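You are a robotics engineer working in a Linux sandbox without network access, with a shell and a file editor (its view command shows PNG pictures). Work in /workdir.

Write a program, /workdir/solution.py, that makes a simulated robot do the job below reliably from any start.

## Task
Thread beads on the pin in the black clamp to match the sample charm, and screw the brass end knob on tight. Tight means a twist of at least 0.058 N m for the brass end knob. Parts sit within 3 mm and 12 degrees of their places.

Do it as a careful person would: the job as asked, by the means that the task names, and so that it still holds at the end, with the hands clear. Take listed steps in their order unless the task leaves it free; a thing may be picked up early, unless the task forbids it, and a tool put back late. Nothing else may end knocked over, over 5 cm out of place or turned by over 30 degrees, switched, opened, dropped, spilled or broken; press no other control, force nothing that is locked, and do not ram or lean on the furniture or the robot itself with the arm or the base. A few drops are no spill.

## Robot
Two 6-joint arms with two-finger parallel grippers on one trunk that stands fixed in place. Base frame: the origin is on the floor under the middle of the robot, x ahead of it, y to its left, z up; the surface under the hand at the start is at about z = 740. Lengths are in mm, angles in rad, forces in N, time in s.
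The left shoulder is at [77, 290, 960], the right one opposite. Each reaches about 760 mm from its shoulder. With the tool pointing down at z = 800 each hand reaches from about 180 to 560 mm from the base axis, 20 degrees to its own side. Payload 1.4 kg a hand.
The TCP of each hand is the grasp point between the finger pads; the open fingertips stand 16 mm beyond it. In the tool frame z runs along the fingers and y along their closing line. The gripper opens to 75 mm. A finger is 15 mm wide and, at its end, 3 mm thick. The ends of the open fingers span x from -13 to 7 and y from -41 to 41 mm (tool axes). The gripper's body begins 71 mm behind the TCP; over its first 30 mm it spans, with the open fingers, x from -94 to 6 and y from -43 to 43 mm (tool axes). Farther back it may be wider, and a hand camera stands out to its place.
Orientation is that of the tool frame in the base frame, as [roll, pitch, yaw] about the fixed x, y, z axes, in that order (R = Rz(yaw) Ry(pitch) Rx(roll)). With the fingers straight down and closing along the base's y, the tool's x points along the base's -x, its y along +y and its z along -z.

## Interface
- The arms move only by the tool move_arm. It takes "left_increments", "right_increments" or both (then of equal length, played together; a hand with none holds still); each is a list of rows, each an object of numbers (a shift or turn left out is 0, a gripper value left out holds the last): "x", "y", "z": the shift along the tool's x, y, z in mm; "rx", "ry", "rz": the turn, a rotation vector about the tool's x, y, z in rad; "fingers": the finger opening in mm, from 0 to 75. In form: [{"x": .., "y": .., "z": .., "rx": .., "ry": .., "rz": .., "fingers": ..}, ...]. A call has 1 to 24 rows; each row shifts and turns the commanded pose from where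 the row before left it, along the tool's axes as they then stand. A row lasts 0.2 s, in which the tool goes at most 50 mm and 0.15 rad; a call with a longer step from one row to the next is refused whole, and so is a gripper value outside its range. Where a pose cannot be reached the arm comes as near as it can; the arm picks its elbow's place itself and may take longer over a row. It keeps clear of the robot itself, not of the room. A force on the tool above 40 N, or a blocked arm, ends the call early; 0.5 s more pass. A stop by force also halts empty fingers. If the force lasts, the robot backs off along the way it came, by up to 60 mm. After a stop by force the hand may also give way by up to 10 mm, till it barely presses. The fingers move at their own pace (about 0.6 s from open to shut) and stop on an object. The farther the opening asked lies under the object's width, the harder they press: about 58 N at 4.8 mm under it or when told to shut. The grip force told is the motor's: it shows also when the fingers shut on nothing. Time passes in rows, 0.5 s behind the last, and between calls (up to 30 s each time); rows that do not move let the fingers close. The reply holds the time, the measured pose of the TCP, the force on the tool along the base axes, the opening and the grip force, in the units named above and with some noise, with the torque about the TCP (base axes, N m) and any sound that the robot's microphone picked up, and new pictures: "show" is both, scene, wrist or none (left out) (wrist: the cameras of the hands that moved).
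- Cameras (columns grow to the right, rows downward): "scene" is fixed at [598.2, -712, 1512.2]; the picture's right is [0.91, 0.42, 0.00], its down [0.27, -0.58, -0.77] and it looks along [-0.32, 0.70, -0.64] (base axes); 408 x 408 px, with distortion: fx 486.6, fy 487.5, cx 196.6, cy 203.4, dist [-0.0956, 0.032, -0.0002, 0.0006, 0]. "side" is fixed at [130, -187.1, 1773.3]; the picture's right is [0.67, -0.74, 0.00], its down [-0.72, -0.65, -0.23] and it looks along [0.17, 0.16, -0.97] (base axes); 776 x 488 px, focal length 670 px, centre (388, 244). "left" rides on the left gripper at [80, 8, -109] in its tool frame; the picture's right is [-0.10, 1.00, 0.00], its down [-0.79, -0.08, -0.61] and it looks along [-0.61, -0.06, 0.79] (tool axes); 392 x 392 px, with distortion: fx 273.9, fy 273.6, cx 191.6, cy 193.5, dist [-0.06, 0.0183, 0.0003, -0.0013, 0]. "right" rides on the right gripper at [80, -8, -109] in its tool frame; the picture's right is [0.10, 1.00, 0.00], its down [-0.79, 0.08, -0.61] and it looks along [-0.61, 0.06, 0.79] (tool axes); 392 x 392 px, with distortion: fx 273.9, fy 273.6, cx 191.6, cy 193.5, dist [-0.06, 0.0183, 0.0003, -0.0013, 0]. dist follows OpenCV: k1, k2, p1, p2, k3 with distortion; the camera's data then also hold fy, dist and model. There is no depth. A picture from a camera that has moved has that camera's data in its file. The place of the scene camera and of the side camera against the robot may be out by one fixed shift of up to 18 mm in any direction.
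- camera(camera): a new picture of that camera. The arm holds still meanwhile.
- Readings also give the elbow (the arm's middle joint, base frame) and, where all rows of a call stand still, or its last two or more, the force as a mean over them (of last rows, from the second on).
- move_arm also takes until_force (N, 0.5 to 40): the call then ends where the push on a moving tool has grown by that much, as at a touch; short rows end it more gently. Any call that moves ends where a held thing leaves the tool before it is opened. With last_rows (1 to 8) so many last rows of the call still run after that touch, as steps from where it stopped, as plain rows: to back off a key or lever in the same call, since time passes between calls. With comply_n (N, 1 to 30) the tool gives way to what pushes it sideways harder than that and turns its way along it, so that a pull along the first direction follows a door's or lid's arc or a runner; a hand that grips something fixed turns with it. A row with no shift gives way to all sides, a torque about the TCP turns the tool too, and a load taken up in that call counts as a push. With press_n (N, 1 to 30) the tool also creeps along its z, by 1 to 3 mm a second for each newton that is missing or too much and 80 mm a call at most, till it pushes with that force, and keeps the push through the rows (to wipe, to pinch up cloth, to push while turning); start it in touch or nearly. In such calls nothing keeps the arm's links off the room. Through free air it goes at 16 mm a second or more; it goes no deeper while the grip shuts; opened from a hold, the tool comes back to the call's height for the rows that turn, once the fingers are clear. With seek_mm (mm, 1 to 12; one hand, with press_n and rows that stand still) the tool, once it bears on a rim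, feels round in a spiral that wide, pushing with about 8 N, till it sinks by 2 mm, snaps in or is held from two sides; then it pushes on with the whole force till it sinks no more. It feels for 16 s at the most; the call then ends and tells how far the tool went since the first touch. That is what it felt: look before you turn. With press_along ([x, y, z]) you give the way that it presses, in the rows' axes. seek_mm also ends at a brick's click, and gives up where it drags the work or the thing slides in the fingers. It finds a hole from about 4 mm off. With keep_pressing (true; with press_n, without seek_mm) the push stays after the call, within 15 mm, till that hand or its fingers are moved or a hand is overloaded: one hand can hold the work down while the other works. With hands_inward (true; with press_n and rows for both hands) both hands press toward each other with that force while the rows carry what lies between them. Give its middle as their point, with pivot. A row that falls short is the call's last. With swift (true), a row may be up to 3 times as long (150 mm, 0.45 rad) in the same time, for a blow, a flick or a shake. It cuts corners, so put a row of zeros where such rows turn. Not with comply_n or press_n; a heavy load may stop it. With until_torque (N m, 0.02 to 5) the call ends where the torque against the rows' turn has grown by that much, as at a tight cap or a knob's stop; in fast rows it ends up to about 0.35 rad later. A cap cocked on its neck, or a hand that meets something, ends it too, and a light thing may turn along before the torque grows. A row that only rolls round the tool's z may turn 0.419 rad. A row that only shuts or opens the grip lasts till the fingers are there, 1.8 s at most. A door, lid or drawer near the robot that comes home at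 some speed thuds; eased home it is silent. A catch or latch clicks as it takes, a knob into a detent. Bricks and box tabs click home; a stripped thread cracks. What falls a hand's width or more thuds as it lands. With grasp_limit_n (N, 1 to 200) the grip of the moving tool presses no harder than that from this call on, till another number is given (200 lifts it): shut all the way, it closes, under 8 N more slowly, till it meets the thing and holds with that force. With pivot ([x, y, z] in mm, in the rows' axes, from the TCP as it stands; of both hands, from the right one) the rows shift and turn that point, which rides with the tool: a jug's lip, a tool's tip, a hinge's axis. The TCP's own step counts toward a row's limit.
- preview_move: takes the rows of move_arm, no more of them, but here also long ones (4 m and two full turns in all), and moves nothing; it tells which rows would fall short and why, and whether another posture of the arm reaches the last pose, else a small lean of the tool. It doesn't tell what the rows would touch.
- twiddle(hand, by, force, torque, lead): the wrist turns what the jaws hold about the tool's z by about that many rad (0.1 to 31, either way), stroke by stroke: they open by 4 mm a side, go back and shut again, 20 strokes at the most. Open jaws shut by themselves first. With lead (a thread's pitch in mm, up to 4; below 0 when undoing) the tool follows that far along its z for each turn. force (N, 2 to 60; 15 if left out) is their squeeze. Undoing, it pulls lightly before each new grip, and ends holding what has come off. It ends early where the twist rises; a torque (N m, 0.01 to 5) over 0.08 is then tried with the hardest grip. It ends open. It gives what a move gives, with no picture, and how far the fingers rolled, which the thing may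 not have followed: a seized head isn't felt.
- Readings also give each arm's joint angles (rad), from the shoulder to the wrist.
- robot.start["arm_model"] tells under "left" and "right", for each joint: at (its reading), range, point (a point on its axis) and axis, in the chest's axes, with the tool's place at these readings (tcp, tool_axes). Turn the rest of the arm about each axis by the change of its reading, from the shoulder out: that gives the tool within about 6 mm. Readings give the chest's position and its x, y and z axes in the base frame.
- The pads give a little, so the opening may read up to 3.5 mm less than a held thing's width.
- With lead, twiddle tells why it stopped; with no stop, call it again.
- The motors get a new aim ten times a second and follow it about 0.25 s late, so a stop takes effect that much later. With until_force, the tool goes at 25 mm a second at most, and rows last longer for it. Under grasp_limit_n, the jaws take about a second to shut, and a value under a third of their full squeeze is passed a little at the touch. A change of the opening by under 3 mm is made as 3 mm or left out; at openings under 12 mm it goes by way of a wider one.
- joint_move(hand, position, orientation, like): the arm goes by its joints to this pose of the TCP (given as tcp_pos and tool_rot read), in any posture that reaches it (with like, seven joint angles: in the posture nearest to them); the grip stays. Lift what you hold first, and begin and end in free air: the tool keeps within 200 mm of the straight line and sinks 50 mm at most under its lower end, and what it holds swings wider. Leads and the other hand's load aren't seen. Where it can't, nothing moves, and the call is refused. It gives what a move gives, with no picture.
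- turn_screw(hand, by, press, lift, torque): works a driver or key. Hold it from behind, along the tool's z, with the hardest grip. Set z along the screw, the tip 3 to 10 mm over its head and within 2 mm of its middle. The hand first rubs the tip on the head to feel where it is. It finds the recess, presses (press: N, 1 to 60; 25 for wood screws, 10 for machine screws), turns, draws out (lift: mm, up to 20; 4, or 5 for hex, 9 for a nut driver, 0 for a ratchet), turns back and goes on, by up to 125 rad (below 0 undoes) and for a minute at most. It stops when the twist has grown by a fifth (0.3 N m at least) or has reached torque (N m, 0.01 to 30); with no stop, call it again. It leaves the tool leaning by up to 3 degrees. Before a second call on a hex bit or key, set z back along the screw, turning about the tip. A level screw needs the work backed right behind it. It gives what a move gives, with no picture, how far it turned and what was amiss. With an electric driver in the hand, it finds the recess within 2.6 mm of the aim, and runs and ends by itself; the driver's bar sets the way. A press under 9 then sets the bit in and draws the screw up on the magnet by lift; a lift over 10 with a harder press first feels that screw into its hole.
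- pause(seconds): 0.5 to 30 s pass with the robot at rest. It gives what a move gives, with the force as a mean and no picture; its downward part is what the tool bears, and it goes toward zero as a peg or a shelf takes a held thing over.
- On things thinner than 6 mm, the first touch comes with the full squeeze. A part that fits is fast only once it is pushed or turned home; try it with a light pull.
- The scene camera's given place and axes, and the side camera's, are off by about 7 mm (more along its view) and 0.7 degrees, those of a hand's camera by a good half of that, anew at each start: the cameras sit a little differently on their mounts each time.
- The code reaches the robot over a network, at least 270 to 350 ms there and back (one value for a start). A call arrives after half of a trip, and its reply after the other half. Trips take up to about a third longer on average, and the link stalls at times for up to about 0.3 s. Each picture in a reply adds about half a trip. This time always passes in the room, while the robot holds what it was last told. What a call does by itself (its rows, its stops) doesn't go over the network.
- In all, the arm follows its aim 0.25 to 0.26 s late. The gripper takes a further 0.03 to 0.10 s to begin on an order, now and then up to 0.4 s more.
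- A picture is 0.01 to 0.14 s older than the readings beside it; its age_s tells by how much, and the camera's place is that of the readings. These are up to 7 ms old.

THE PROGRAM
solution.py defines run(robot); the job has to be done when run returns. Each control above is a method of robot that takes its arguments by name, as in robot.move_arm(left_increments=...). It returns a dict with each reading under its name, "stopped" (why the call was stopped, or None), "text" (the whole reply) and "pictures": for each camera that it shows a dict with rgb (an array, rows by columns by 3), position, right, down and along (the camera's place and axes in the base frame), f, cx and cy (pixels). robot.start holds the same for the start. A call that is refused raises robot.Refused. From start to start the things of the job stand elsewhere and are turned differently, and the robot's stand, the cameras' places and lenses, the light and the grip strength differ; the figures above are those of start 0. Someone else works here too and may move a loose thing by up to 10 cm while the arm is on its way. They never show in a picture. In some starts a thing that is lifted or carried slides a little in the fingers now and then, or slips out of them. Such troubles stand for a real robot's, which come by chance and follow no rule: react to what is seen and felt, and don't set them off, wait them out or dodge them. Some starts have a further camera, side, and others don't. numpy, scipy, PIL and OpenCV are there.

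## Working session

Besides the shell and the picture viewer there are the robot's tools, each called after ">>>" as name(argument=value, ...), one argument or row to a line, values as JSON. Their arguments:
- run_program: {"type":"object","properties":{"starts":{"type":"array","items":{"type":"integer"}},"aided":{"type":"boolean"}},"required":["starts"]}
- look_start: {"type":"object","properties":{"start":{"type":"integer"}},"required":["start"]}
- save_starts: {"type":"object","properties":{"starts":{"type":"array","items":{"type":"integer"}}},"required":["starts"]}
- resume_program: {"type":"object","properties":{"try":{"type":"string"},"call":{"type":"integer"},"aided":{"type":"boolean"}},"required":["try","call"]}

Start 0 reads:
t: 0.0
left_tcp_pos: [303.8, 135.4, 1002.4]
left_tool_rot: [-3.128, -0.001, 3.128]
left_force: [0.8, -0.2, -0.2]
left_wrist_torque: [-0.01, -0.02, -0.03]
left_width: 75.1
left_grasp_force: 0.0
left_joint angles: [0.515, 0.227, 0.0, 1.482, 1.426, 1.557, 0.501]
left_elbow: [129.0, 261.0, 1216.9]
right_tcp_pos: [270.4, -453.0, 998.9]
right_tool_rot: [-3.128, -0.009, 3.133]
right_force: [-0.3, -0.2, 0.7]
right_wrist_torque: [0.0, 0.01, 0.01]
right_width: 75.1
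right_grasp_force: 0.2
right_joint angles: [-0.532, 0.098, 0.0, 1.649, 1.396, 1.588, -0.524]
right_elbow: [99.0, -323.2, 1223.0]
chest position: [-0.0, -0.0, 960.1]
chest axes: [[1.0, 0.0, 0.0], [0.0, 1.0, 0.0], [0.0, 0.0, 1.0]]
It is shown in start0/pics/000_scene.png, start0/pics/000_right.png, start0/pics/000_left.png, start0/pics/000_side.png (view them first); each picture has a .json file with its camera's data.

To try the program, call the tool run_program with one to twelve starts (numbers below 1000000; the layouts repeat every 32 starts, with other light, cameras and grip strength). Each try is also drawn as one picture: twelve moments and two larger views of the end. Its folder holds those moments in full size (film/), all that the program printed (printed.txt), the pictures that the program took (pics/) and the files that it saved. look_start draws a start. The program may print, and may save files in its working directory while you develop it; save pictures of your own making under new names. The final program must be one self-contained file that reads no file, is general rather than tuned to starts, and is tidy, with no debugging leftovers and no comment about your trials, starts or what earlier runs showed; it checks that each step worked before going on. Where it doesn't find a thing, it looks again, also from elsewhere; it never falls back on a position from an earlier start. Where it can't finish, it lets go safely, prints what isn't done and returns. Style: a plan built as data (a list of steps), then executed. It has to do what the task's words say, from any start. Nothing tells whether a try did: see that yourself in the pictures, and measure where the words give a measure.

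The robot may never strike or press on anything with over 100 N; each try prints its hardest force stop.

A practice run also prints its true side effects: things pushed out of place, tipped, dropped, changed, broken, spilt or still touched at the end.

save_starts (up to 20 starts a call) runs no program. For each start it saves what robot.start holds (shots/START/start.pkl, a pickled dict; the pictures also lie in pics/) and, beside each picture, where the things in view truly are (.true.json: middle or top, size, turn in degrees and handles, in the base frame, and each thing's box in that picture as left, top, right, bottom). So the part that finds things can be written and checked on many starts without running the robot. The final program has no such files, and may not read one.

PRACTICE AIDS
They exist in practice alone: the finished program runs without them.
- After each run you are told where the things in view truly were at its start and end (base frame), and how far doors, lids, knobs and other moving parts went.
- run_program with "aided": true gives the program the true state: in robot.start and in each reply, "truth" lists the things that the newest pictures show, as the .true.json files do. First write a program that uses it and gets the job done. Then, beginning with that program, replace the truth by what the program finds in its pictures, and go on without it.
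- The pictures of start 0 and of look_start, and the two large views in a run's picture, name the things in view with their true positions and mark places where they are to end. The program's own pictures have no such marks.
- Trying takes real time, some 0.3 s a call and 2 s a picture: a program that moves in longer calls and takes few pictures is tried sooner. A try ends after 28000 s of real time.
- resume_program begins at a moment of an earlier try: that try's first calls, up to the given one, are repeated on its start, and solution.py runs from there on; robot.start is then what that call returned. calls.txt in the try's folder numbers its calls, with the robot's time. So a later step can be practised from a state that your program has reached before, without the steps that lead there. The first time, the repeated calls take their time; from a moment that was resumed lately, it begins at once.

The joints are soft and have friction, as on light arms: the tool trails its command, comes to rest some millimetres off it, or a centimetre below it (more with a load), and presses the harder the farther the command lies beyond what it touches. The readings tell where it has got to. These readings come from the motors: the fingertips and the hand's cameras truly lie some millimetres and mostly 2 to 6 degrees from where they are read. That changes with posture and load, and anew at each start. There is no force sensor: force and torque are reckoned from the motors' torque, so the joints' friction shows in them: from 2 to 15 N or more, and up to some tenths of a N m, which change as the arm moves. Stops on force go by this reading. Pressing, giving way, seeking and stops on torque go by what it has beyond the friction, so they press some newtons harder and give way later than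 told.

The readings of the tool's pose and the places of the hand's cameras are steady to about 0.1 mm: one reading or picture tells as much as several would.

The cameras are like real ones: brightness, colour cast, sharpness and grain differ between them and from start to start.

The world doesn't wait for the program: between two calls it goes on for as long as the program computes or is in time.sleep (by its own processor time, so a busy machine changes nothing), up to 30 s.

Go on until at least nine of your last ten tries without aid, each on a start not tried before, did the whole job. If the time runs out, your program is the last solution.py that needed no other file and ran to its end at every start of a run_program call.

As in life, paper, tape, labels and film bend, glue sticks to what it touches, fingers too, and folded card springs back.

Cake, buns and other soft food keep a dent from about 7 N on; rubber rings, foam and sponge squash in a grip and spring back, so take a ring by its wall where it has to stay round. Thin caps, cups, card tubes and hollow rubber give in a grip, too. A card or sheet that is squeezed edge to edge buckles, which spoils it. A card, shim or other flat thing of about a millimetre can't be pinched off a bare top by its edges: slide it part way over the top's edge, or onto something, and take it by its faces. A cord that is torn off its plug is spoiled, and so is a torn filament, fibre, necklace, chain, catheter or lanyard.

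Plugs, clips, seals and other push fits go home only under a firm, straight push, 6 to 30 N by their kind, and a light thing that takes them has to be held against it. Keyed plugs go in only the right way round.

```bash
cd /workdir && ls -laR . | head -50 && for f in start0/pics/*.json; do echo $f; cat $f; echo; done; nproc; python3 --version
```

```text
.:
total 16
drwxr-xr-x  4 agent agent 4096 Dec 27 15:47 .
drwxr-xr-x 22 root  root  4096 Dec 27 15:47 ..
drwxr-xr-x  2 agent agent 4096 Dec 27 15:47 pics
drwxr-xr-x  3 agent agent 4096 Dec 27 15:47 start0

./pics:
total 8
drwxr-xr-x 2 agent agent 4096 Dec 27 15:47 .
drwxr-xr-x 4 agent agent 4096 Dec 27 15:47 ..

./start0:
total 12
drwxr-xr-x 3 agent agent 4096 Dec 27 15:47 .
drwxr-xr-x 4 agent agent 4096 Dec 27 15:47 ..
drwxr-xr-x 2 agent agent 4096 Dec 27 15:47 pics

./start0/pics:
total 1276
drwxr-xr-x 2 agent agent   4096 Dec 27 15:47 .
drwxr-xr-x 3 agent agent   4096 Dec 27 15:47 ..
-rw-r--r-- 1 agent agent    274 Jan  1  1970 000_left.json
-rw-r--r-- 1 agent agent 247332 Jan  1  1970 000_left.png
-rw-r--r-- 1 agent agent    273 Jan  1  1970 000_right.json
-rw-r--r-- 1 agent agent 227511 Jan  1  1970 000_right.png
-rw-r--r-- 1 agent agent    272 Jan  1  1970 000_scene.json
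-rw-r--r-- 1 agent agent 274913 Jan  1  1970 000_scene.png
-rw-r--r-- 1 agent agent    197 Jan  1  1970 000_side.json
-rw-r--r-- 1 agent agent 523974 Jan  1  1970 000_side.png
start0/pics/000_left.json
{"position": [224.0, 145.8, 1111.4], "right": [0.111, 0.9938, -0.0136], "down": [0.7874, -0.0795, 0.6112], "along": [0.6063, -0.0785, -0.7914], "f": 273.9, "cx": 191.6, "cy": 193.5, "fy": 273.6, "dist": [-0.06, 0.0183, 0.0003, -0.0013, 0], "model": "radial", "age_s": 0.028}
start0/pics/000_right.json
{"position": [190.8, -458.5, 1109.3], "right": [-0.089, 0.996, -0.0121], "down": [0.7941, 0.0783, 0.6028], "along": [0.6013, 0.0439, -0.7979], "f": 273.9, "cx": 191.6, "cy": 193.5, "fy": 273.6, "dist": [-0.06, 0.0183, 0.0003, -0.0013, 0], "model": "radial", "age_s": 0.029}
start0/pics/000_scene.json
{"position": [598.2, -712.0, 1512.2], "right": [0.9091, 0.4166, 0.0], "down": [0.268, -0.5849, -0.7655], "along": [-0.3189, 0.696, -0.6434], "f": 486.6, "cx": 196.6, "cy": 203.4, "fy": 487.5, "dist": [-0.0956, 0.032, -0.0002, 0.0006, 0], "model": "radial", "age_s": 0.052}
start0/pics/000_side.json
{"position": [130.0, -187.1, 1773.3], "right": [0.6679, -0.7443, 0.0], "down": [-0.7236, -0.6493, -0.2343], "along": [0.1744, 0.1565, -0.9722], "f": 670.4, "cx": 388.0, "cy": 244.0, "age_s": 0.038}
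2
Python 3.13.15
```

View /workdir/start0/pics/000_scene.png

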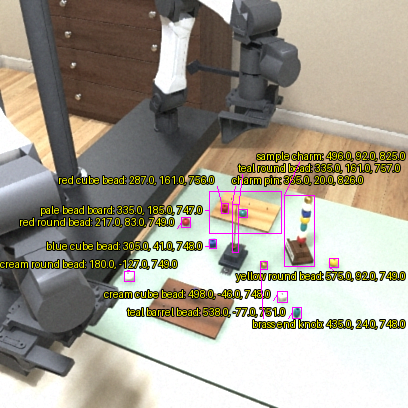

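View /workdir/start0/pics/000_right.png

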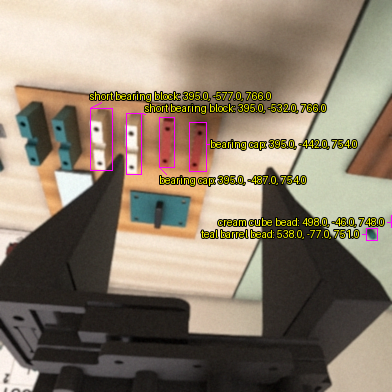

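View /workdir/start0/pics/000_left.png

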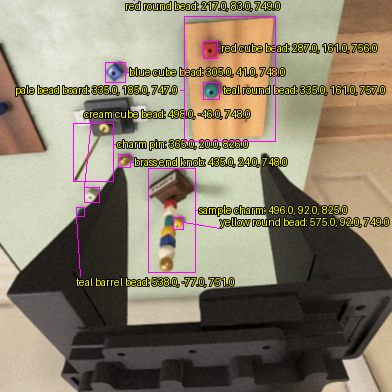

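View /workdir/start0/pics/000_side.png

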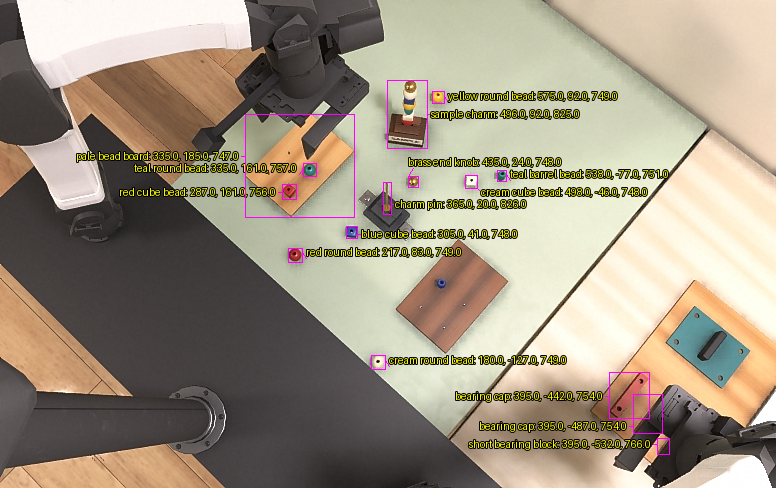

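>>> save_starts(
  starts=[0,1,2,3,4,5,6,7,8,9,10,11,12,13,14,15,16,17,18,19],
)

```text
shots/0: start.pkl, pics/000_scene.true.json, pics/000_right.true.json, pics/000_left.true.json, pics/000_side.true.json
shots/1: start.pkl, pics/000_scene.true.json, pics/000_right.true.json, pics/000_left.true.json, pics/000_side.true.json
shots/2: start.pkl, pics/000_scene.true.json, pics/000_right.true.json, pics/000_left.true.json, pics/000_side.true.json
shots/3: start.pkl, pics/000_scene.true.json, pics/000_right.true.json, pics/000_left.true.json, pics/000_side.true.json
shots/4: start.pkl, pics/000_scene.true.json, pics/000_right.true.json, pics/000_left.true.json, pics/000_side.true.json
shots/5: start.pkl, pics/000_scene.true.json, pics/000_right.true.json, pics/000_left.true.json, pics/000_side.true.json
shots/6: start.pkl, pics/000_scene.true.json, pics/000_right.true.json, pics/000_left.true.json, pics/000_side.true.json
shots/7: start.pkl, pics/000_scene.true.json, pics/000_right.true.json, pics/000_left.true.json, pics/000_side.true.json
shots/8: start.pkl, pics/000_scene.true.json, pics/000_right.true.json, pics/000_left.true.json, pics/000_side.true.json
shots/9: start.pkl, pics/000_scene.true.json, pics/000_right.true.json, pics/000_left.true.json, pics/000_side.true.json
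shots/10: start.pkl, pics/000_scene.true.json, pics/000_right.true.json, pics/000_left.true.json, pics/000_side.true.json
shots/11: start.pkl, pics/000_scene.true.json, pics/000_right.true.json, pics/000_left.true.json, pics/000_side.true.json
shots/12: start.pkl, pics/000_scene.true.json, pics/000_right.true.json, pics/000_left.true.json, pics/000_side.true.json
shots/13: start.pkl, pics/000_scene.true.json, pics/000_right.true.json, pics/000_left.true.json, pics/000_side.true.json
shots/14: start.pkl, pics/000_scene.true.json, pics/000_right.true.json, pics/000_left.true.json, pics/000_side.true.json
shots/15: start.pkl, pics/000_scene.true.json, pics/000_right.true.json, pics/000_left.true.json, pics/000_side.true.json
shots/16: start.pkl, pics/000_scene.true.json, pics/000_right.true.json, pics/000_left.true.json, pics/000_side.true.json
shots/17: start.pkl, pics/000_scene.true.json, pics/000_right.true.json, pics/000_left.true.json, pics/000_side.true.json
shots/18: start.pkl, pics/000_scene.true.json, pics/000_right.true.json, pics/000_left.true.json, pics/000_side.true.json
shots/19: start.pkl, pics/000_scene.true.json, pics/000_right.true.json, pics/000_left.true.json, pics/000_side.true.json
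```

```bash
cd /workdir && ls shots/0 shots/0/pics; for c in scene left right side; do echo; echo $c; cat shots/0/pics/000_$c.true.json; done; python3 -c "
import pickle
d=pickle.load(open('shots/0/start.pkl','rb'))
for k,v in d.items():
    if k=='pictures':
        for c,p in v.items(): print(c,{a:(b if a!='rgb' else b.shape) for a,b in p.items()})
    else: print(k,v)
"
```

```text
shots/0:
pics
start.pkl

shots/0/pics:
000_left.json
000_left.png
000_left.true.json
000_right.json
000_right.png
000_right.true.json
000_scene.json
000_scene.png
000_scene.true.json
000_side.json
000_side.png
000_side.true.json

scene
{"time_s": 0.0, "things": [{"name": "red round bead", "centre": [217.0, 83.0, 749.0], "size": [22.0, 22.0, 19.0], "yaw": -153.0, "tilt": 0, "foot_top_z": [740.0, 759.0], "box": [181, 217, 190, 227]}, {"name": "cream cube bead", "centre": [498.0, -46.0, 748.0], "size": [16.0, 16.0, 16.0], "yaw": 33.0, "tilt": 0, "foot_top_z": [740.0, 756.0], "box": [277, 291, 287, 302]}, {"name": "teal barrel bead", "centre": [538.0, -77.0, 751.0], "size": [15.0, 15.0, 22.0], "yaw": -58.0, "tilt": 0, "foot_top_z": [740.0, 762.0], "box": [292, 307, 301, 318]}, {"name": "yellow round bead", "centre": [575.0, 92.0, 749.0], "size": [22.0, 22.0, 19.0], "yaw": 38.0, "tilt": 0, "foot_top_z": [740.0, 759.0], "box": [329, 258, 338, 267]}, {"name": "blue cube bead", "centre": [305.0, 41.0, 748.0], "size": [16.0, 16.0, 16.0], "yaw": -146.0, "tilt": 0, "foot_top_z": [740.0, 756.0], "box": [209, 239, 216, 248]}, {"name": "cream round bead", "centre": [180.0, -127.0, 749.0], "size": [22.0, 22.0, 19.0], "yaw": 121.0, "tilt": 0, "foot_top_z": [740.0, 759.0], "box": [124, 271, 134, 281]}, {"name": "brass end knob", "centre": [435.0, 24.0, 748.0], "size": [17.0, 17.0, 17.0], "yaw": -98.0, "tilt":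 0, "foot_top_z": [740.0, 757.0], "box": [260, 261, 267, 269]}, {"name": "charm pin", "centre": [365.0, 20.0, 826.0], "size": [18.0, 12.0, 148.0], "yaw": -90.0, "tilt": 0, "foot_top_z": [752.0, 900.0], "box": [232, 204, 238, 252]}, {"name": "teal round bead", "centre": [335.0, 161.0, 757.0], "size": [22.0, 22.0, 19.0], "yaw": -90.0, "tilt": 0, "foot_top_z": [748.0, 767.0], "box": [238, 209, 247, 217]}, {"name": "red cube bead", "centre": [287.0, 161.0, 756.0], "size": [16.0, 16.0, 16.0], "yaw": -90.0, "tilt": 0, "foot_top_z": [748.0, 764.0], "box": [221, 203, 228, 213]}, {"name": "pale bead board", "centre": [335.0, 185.0, 747.0], "size": [104.0, 152.0, 15.0], "yaw": -90.0, "tilt": 0, "foot_top_z": [740.0, 755.0], "box": [209, 191, 281, 233]}, {"name": "short bearing block", "centre": [395.0, -532.0, 766.0], "size": [14.0, 76.0, 37.0], "yaw": -90.0, "tilt": 0, "foot_top_z": [748.0, 785.0]}, {"name": "bearing cap", "centre": [395.0, -442.0, 754.0], "size": [14.0, 76.0, 12.0], "yaw": -90.0, "tilt": 0, "foot_top_z": [748.0, 760.0]}, {"name": "bearing cap", "centre": [395.0, -487.0, 754.0], "size": [14.0, 76.0, 12.0], "yaw": -90.0, "tilt": 0, "foot_top_z": [748.0, 760.0]}, {"name": "short bearing block", "centre": [395.0, -577.0, 766.0], "size": [14.0, 76.0, 37.0], "yaw": -90.0, "tilt": 0, "foot_top_z": [748.0, 785.0]}, {"name": "sample charm", "centre": [496.0, 92.0, 825.0], "size": [60.0, 50.0, 171.0], "yaw": -57.0, "tilt": 0, "foot_top_z": [740.0, 911.0], "box": [284, 195, 314, 266]}]}
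left
{"time_s": 0.0, "things": [{"name": "red round bead", "centre": [217.0, 83.0, 749.0], "size": [22.0, 22.0, 19.0], "yaw": -153.0, "tilt": 0, "foot_top_z": [740.0, 759.0], "box": [125, -12, 143, -4]}, {"name": "cream cube bead", "centre": [498.0, -46.0, 748.0], "size": [16.0, 16.0, 16.0], "yaw": 33.0, "tilt": 0, "foot_top_z": [740.0, 756.0], "box": [84, 187, 99, 202]}, {"name": "teal barrel bead", "centre": [538.0, -77.0, 751.0], "size": [15.0, 15.0, 22.0], "yaw": -58.0, "tilt": 0, "foot_top_z": [740.0, 762.0], "box": [76, 207, 84, 216]}, {"name": "yellow round bead", "centre": [575.0, 92.0, 749.0], "size": [22.0, 22.0, 19.0], "yaw": 38.0, "tilt": 0, "foot_top_z": [740.0, 759.0], "box": [173, 217, 183, 229]}, {"name": "blue cube bead", "centre": [305.0, 41.0, 748.0], "size": [16.0, 16.0, 16.0], "yaw": -146.0, "tilt": 0, "foot_top_z": [740.0, 756.0], "box": [105, 62, 125, 82]}, {"name": "cream round bead", "centre": [180.0, -127.0, 749.0], "size": [22.0, 22.0, 19.0], "yaw": 121.0, "tilt": 0, "foot_top_z": [740.0, 759.0]}, {"name": "brass end knob", "centre": [435.0, 24.0, 748.0], "size": [17.0, 17.0, 17.0], "yaw": -98.0, "tilt": 0, "foot_top_z": [740.0, 757.0], "box": [118, 154, 130, 167]}, {"name": "charm pin", "centre": [365.0, 20.0, 826.0], "size": [18.0, 12.0, 148.0], "yaw": -90.0, "tilt": 0, "foot_top_z": [752.0, 900.0], "box": [73, 123, 113, 181]}, {"name": "teal round bead", "centre": [335.0, 161.0, 757.0], "size": [22.0, 22.0, 19.0], "yaw": -90.0, "tilt": 0, "foot_top_z": [748.0, 767.0], "box": [203, 82, 219, 99]}, {"name": "red cube bead", "centre": [287.0, 161.0, 756.0], "size": [16.0, 16.0, 16.0], "yaw": -90.0, "tilt": 0, "foot_top_z": [748.0, 764.0], "box": [203, 41, 217, 58]}, {"name": "pale bead board", "centre": [335.0, 185.0, 747.0], "size": [104.0, 152.0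, 15.0], "yaw": -90.0, "tilt": 0, "foot_top_z": [740.0, 755.0], "box": [184, 16, 275, 141]}, {"name": "short bearing block", "centre": [395.0, -532.0, 766.0], "size": [14.0, 76.0, 37.0], "yaw": -90.0, "tilt": 0, "foot_top_z": [748.0, 785.0]}, {"name": "bearing cap", "centre": [395.0, -442.0, 754.0], "size": [14.0, 76.0, 12.0], "yaw": -90.0, "tilt": 0, "foot_top_z": [748.0, 760.0]}, {"name": "bearing cap", "centre": [395.0, -487.0, 754.0], "size": [14.0, 76.0, 12.0], "yaw": -90.0, "tilt": 0, "foot_top_z": [748.0, 760.0]}, {"name": "short bearing block", "centre": [395.0, -577.0, 766.0], "size": [14.0, 76.0, 37.0], "yaw": -90.0, "tilt": 0, "foot_top_z": [748.0, 785.0]}, {"name": "sample charm", "centre": [496.0, 92.0, 825.0], "size": [60.0, 50.0, 171.0], "yaw": -57.0, "tilt": 0, "foot_top_z": [740.0, 911.0], "box": [148, 168, 195, 272]}]}
right
{"time_s": 0.0, "things": [{"name": "red round bead", "centre": [217.0, 83.0, 749.0], "size": [22.0, 22.0, 19.0], "yaw": -153.0, "tilt": 0, "foot_top_z": [740.0, 759.0]}, {"name": "cream cube bead", "centre": [498.0, -46.0, 748.0], "size": [16.0, 16.0, 16.0], "yaw": 33.0, "tilt": 0, "foot_top_z": [740.0, 756.0], "box": [391, 215, 397, 227]}, {"name": "teal barrel bead", "centre": [538.0, -77.0, 751.0], "size": [15.0, 15.0, 22.0], "yaw": -58.0, "tilt": 0, "foot_top_z": [740.0, 762.0], "box": [366, 228, 377, 240]}, {"name": "yellow round bead", "centre": [575.0, 92.0, 749.0], "size": [22.0, 22.0, 19.0], "yaw": 38.0, "tilt": 0, "foot_top_z": [740.0, 759.0]}, {"name": "blue cube bead", "centre": [305.0, 41.0, 748.0], "size": [16.0, 16.0, 16.0], "yaw": -146.0, "tilt": 0, "foot_top_z": [740.0, 756.0]}, {"name": "cream round bead", "centre": [180.0, -127.0, 749.0], "size": [22.0, 22.0, 19.0], "yaw": 121.0, "tilt": 0, "foot_top_z": [740.0,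 759.0]}, {"name": "brass end knob", "centre": [435.0, 24.0, 748.0], "size": [17.0, 17.0, 17.0], "yaw": -98.0, "tilt": 0, "foot_top_z": [740.0, 757.0]}, {"name": "charm pin", "centre": [365.0, 20.0, 826.0], "size": [18.0, 12.0, 148.0], "yaw": -90.0, "tilt": 0, "foot_top_z": [752.0, 900.0]}, {"name": "teal round bead", "centre": [335.0, 161.0, 757.0], "size": [22.0, 22.0, 19.0], "yaw": -90.0, "tilt": 0, "foot_top_z": [748.0, 767.0]}, {"name": "red cube bead", "centre": [287.0, 161.0, 756.0], "size": [16.0, 16.0, 16.0], "yaw": -90.0, "tilt": 0, "foot_top_z": [748.0, 764.0]}, {"name": "pale bead board", "centre": [335.0, 185.0, 747.0], "size": [104.0, 152.0, 15.0], "yaw": -90.0, "tilt": 0, "foot_top_z": [740.0, 755.0]}, {"name": "short bearing block", "centre": [395.0, -532.0, 766.0], "size": [14.0, 76.0, 37.0], "yaw": -90.0, "tilt": 0, "foot_top_z": [748.0, 785.0], "box": [126, 113, 141, 174]}, {"name": "bearing cap", "centre": [395.0, -442.0, 754.0], "size": [14.0, 76.0, 12.0], "yaw": -90.0, "tilt": 0, "foot_top_z": [748.0, 760.0], "box": [189, 122, 206, 171]}, {"name": "bearing cap", "centre": [395.0, -487.0, 754.0], "size": [14.0, 76.0, 12.0], "yaw": -90.0, "tilt": 0, "foot_top_z": [748.0, 760.0], "box": [159, 117, 174, 167]}, {"name": "short bearing block", "centre": [395.0, -577.0, 766.0], "size": [14.0, 76.0, 37.0], "yaw": -90.0, "tilt": 0, "foot_top_z": [748.0, 785.0], "box": [90, 108, 112, 170]}, {"name": "sample charm", "centre": [496.0, 92.0, 825.0], "size": [60.0, 50.0, 171.0], "yaw": -57.0, "tilt": 0, "foot_top_z": [740.0, 911.0]}]}
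side
{"time_s": 0.0, "things": [{"name": "red round bead", "centre": [217.0, 83.0, 749.0], "size": [22.0, 22.0, 19.0], "yaw": -153.0, "tilt": 0, "foot_top_z": [740.0, 759.0], "box": [288, 248, 302, 262]}, {"name": "cream cube bead", "centre": [498.0, -46.0, 748.0], "size": [16.0, 16.0, 16.0], "yaw": 33.0, "tilt": 0, "foot_top_z": [740.0, 756.0], "box": [465, 175, 477, 188]}, {"name": "teal barrel bead", "centre": [538.0, -77.0, 751.0], "size": [15.0, 15.0, 22.0], "yaw": -58.0, "tilt": 0, "foot_top_z": [740.0, 762.0], "box": [497, 170, 506, 181]}, {"name": "yellow round bead", "centre": [575.0, 92.0, 749.0], "size": [22.0, 22.0, 19.0], "yaw": 38.0, "tilt": 0, "foot_top_z": [740.0, 759.0], "box": [432, 91, 444, 103]}, {"name": "blue cube bead", "centre": [305.0, 41.0, 748.0], "size": [16.0, 16.0, 16.0], "yaw": -146.0, "tilt": 0, "foot_top_z": [740.0, 756.0], "box": [346, 226, 357, 238]}, {"name": "cream round bead", "centre": [180.0, -127.0, 749.0], "size": [22.0, 22.0, 19.0], "yaw": 121.0, "tilt": 0, "foot_top_z": [740.0, 759.0], "box": [371, 355, 385, 369]}, {"name": "brass end knob", "centre": [435.0, 24.0, 748.0], "size": [17.0, 17.0, 17.0], "yaw": -98.0, "tilt": 0, "foot_top_z": [740.0, 757.0], "box": [408, 176, 418, 187]}, {"name": "charm pin", "centre": [365.0, 20.0, 826.0], "size": [18.0, 12.0, 148.0], "yaw": -90.0, "tilt": 0, "foot_top_z": [752.0, 900.0], "box": [383, 182, 391, 214]}, {"name": "teal round bead", "centre": [335.0, 161.0, 757.0], "size": [22.0, 22.0, 19.0], "yaw": -90.0, "tilt": 0, "foot_top_z": [748.0, 767.0], "box": [303, 163, 316, 176]}, {"name": "red cube bead", "centre": [287.0, 161.0, 756.0], "size": [16.0, 16.0, 16.0], "yaw": -90.0, "tilt": 0, "foot_top_z": [748.0, 764.0], "box": [282, 184, 296, 199]}, {"name": "pale bead board", "centre": [335.0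, 185.0, 747.0], "size": [104.0, 152.0, 15.0], "yaw": -90.0, "tilt": 0, "foot_top_z": [740.0, 755.0], "box": [245, 114, 354, 217]}, {"name": "short bearing block", "centre": [395.0, -532.0, 766.0], "size": [14.0, 76.0, 37.0], "yaw": -90.0, "tilt": 0, "foot_top_z": [748.0, 785.0], "box": [657, 438, 669, 454]}, {"name": "bearing cap", "centre": [395.0, -442.0, 754.0], "size": [14.0, 76.0, 12.0], "yaw": -90.0, "tilt": 0, "foot_top_z": [748.0, 760.0], "box": [609, 372, 649, 418]}, {"name": "bearing cap", "centre": [395.0, -487.0, 754.0], "size": [14.0, 76.0, 12.0], "yaw": -90.0, "tilt": 0, "foot_top_z": [748.0, 760.0], "box": [633, 394, 662, 433]}, {"name": "short bearing block", "centre": [395.0, -577.0, 766.0], "size": [14.0, 76.0, 37.0], "yaw": -90.0, "tilt": 0, "foot_top_z": [748.0, 785.0]}, {"name": "sample charm", "centre": [496.0, 92.0, 825.0], "size": [60.0, 50.0, 171.0], "yaw": -57.0, "tilt": 0, "foot_top_z": [740.0, 911.0], "box": [387, 80, 427, 148]}]}stopped None
text t: 0.0
left_tcp_pos: [303.8, 135.4, 1002.4]
left_tool_rot: [-3.128, -0.001, 3.128]
left_force: [0.8, -0.2, -0.2]
left_wrist_torque: [-0.01, -0.02, -0.03]
left_width: 75.1
left_grasp_force: 0.0
left_joint angles: [0.515, 0.227, 0.0, 1.482, 1.426, 1.557, 0.501]
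left_elbow: [129.0, 261.0, 1216.9]
right_tcp_pos: [270.4, -453.0, 998.9]
right_tool_rot: [-3.128, -0.009, 3.133]
right_force: [-0.3, -0.2, 0.7]
right_wrist_torque: [0.0, 0.01, 0.01]
right_width: 75.1
right_grasp_force: 0.2
right_joint angles: [-0.532, 0.098, 0.0, 1.649, 1.396, 1.588, -0.524]
right_elbow: [99.0, -323.2, 1223.0]
chest position: [-0.0, -0.0, 960.1]
chest axes: [[1.0, 0.0, 0.0], [0.0, 1.0, 0.0], [0.0, 0.0, 1.0]]
t 0.0
left_tcp_pos [303.8, 135.4, 1002.4]
left_tool_rot [-3.128, -0.001, 3.128]
left_force [0.8, -0.2, -0.2]
left_wrist_torque [-0.01, -0.02, -0.03]
left_width 75.1
left_grasp_force 0.0
left_joint angles [0.515, 0.227, 0.0, 1.482, 1.426, 1.557, 0.501]
left_elbow [129.0, 261.0, 1216.9]
right_tcp_pos [270.4, -453.0, 998.9]
right_tool_rot [-3.128, -0.009, 3.133]
right_force [-0.3, -0.2, 0.7]
right_wrist_torque [0.0, 0.01, 0.01]
right_width 75.1
right_grasp_force 0.2
right_joint angles [-0.532, 0.098, 0.0, 1.649, 1.396, 1.588, -0.524]
right_elbow [99.0, -323.2, 1223.0]
chest position [-0.0, -0.0, 960.1]
chest axes [[1.0, 0.0, 0.0], [0.0, 1.0, 0.0], [0.0, 0.0, 1.0]]
scene {'position': array([ 598.2, -712. , 1512.2]), 'right': array([0.9091, 0.4166, 0.    ]), 'down': array([ 0.268 , -0.5849, -0.7655]), 'along': array([-0.3189,  0.696 , -0.6434]), 'f': 486.6, 'cx': 196.6, 'cy': 203.4, 'fy': 487.5, 'dist': array([-0.0956,  0.032 , -0.0002,  0.0006,  0.    ]), 'model': 'radial', 'age_s': 0.052, 'rgb': (408, 408, 3)}
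right {'position': array([ 190.8, -458.5, 1109.3]), 'right': array([-0.089 ,  0.996 , -0.0121]), 'down': array([0.7941, 0.0783, 0.6028]), 'along': array([ 0.6013,  0.0439, -0.7979]), 'f': 273.9, 'cx': 191.6, 'cy': 193.5, 'fy': 273.6, 'dist': array([-0.06  ,  0.0183,  0.0003, -0.0013,  0.    ]), 'model': 'radial', 'age_s': 0.029, 'rgb': (392, 392, 3)}
left {'position': array([ 224. ,  145.8, 1111.4]), 'right': array([ 0.111 ,  0.9938, -0.0136]), 'down': array([ 0.7874, -0.0795,  0.6112]), 'along': array([ 0.6063, -0.0785, -0.7914]), 'f': 273.9, 'cx': 191.6, 'cy': 193.5, 'fy': 273.6, 'dist': array([-0.06  ,  0.0183,  0.0003, -0.0013,  0.    ]), 'model': 'radial', 'age_s': 0.028, 'rgb': (392, 392, 3)}
side {'position': array([ 130. , -187.1, 1773.3]), 'right': array([ 0.6679, -0.7443,  0.    ]), 'down': array([-0.7236, -0.6493, -0.2343]), 'along': array([ 0.1744,  0.1565, -0.9722]), 'f': 670.4, 'cx': 388.0, 'cy': 244.0, 'age_s': 0.038, 'rgb': (488, 776, 3)}
arm_model {'left': {'at': [0.51417, 0.22777, 0.0, 1.48196, 1.42628, 1.55736, 0.50021], 'range': [[-2.58309, 3.01942], [-1.53589, 2.05949], [0.0, 0.0], [0.03491, 3.05433], [-1.53589, 1.53589], [0.03491, 3.10669], [-2.05949, 2.05949]], 'point': [[60.0, 300.0, -40.9], [77.4, 290.1, 0.0], [77.4, 290.1, 0.0], [129.3, 260.8, 257.2], [347.8, 137.4, 282.7], [382.6, 117.8, 208.9], [348.1, 136.7, 173.4]], 'axis': [[0.0, 0.0, -1.0], [0.4918, 0.8707, 0.0], [0.0, 0.0, 0.0], [0.4918, 0.8707, 0.0], [0.4918, 0.8707, 0.0], [0.8707, -0.4918, 0.0055], [0.0019, 0.0145, 0.9999]], 'slides': [False, False, False, False, False, False, False], 'tcp': [303.9, 135.4, 42.4], 'tool_axes': [[-0.9999, 0.014, 0.0017], [0.014, 0.9998, -0.0145], [-0.0019, -0.0145, -0.9999]]}, 'right': {'at': [-0.53302, 0.09721, 0.0, 1.64986, 1.39557, 1.5879, -0.52395], 'range':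 [[-2.58309, 3.01942], [-1.53589, 2.05949], [0.0, 0.0], [0.03491, 3.05433], [-1.53589, 1.53589], [0.03491, 3.10669], [-2.05949, 2.05949]], 'point': [[60.0, -300.0, -40.9], [77.2, -310.1, 0.0], [77.2, -310.1, 0.0], [99.3, -323.2, 262.8], [316.1, -451.1, 278.9], [350.0, -471.1, 204.8], [315.7, -451.6, 169.6]], 'axis': [[0.0, 0.0, 1.0], [0.5082, 0.8613, 0.0], [0.0, 0.0, 0.0], [0.5082, 0.8613, 0.0], [0.5082, 0.8613, 0.0], [-0.8613, 0.5082, 0.0011], [-0.0096, -0.0141, -0.9999]], 'slides': [False, False, False, False, False, False, False], 'tcp': [270.4, -453.0, 39.0], 'tool_axes': [[-0.9999, 0.0092, 0.0095], [0.009, 0.9999, -0.0142], [-0.0096, -0.0141, -0.9999]]}}
```

>>> save_starts(
  starts=[20,21,22,23,24,25,26,27,28,29,30,31],
)

```text
shots/20: start.pkl, pics/000_scene.true.json, pics/000_right.true.json, pics/000_left.true.json, pics/000_side.true.json
shots/21: start.pkl, pics/000_scene.true.json, pics/000_right.true.json, pics/000_left.true.json, pics/000_side.true.json
shots/22: start.pkl, pics/000_scene.true.json, pics/000_right.true.json, pics/000_left.true.json, pics/000_side.true.json
shots/23: start.pkl, pics/000_scene.true.json, pics/000_right.true.json, pics/000_left.true.json, pics/000_side.true.json
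shots/24: start.pkl, pics/000_scene.true.json, pics/000_right.true.json, pics/000_left.true.json, pics/000_side.true.json
shots/25: start.pkl, pics/000_scene.true.json, pics/000_right.true.json, pics/000_left.true.json, pics/000_side.true.json
shots/26: start.pkl, pics/000_scene.true.json, pics/000_right.true.json, pics/000_left.true.json, pics/000_side.true.json
shots/27: start.pkl, pics/000_scene.true.json, pics/000_right.true.json, pics/000_left.true.json, pics/000_side.true.json
shots/28: start.pkl, pics/000_scene.true.json, pics/000_right.true.json, pics/000_left.true.json, pics/000_side.true.json
shots/29: start.pkl, pics/000_scene.true.json, pics/000_right.true.json, pics/000_left.true.json, pics/000_side.true.json
shots/30: start.pkl, pics/000_scene.true.json, pics/000_right.true.json, pics/000_left.true.json, pics/000_side.true.json
shots/31: start.pkl, pics/000_scene.true.json, pics/000_right.true.json, pics/000_left.true.json, pics/000_side.true.json
```

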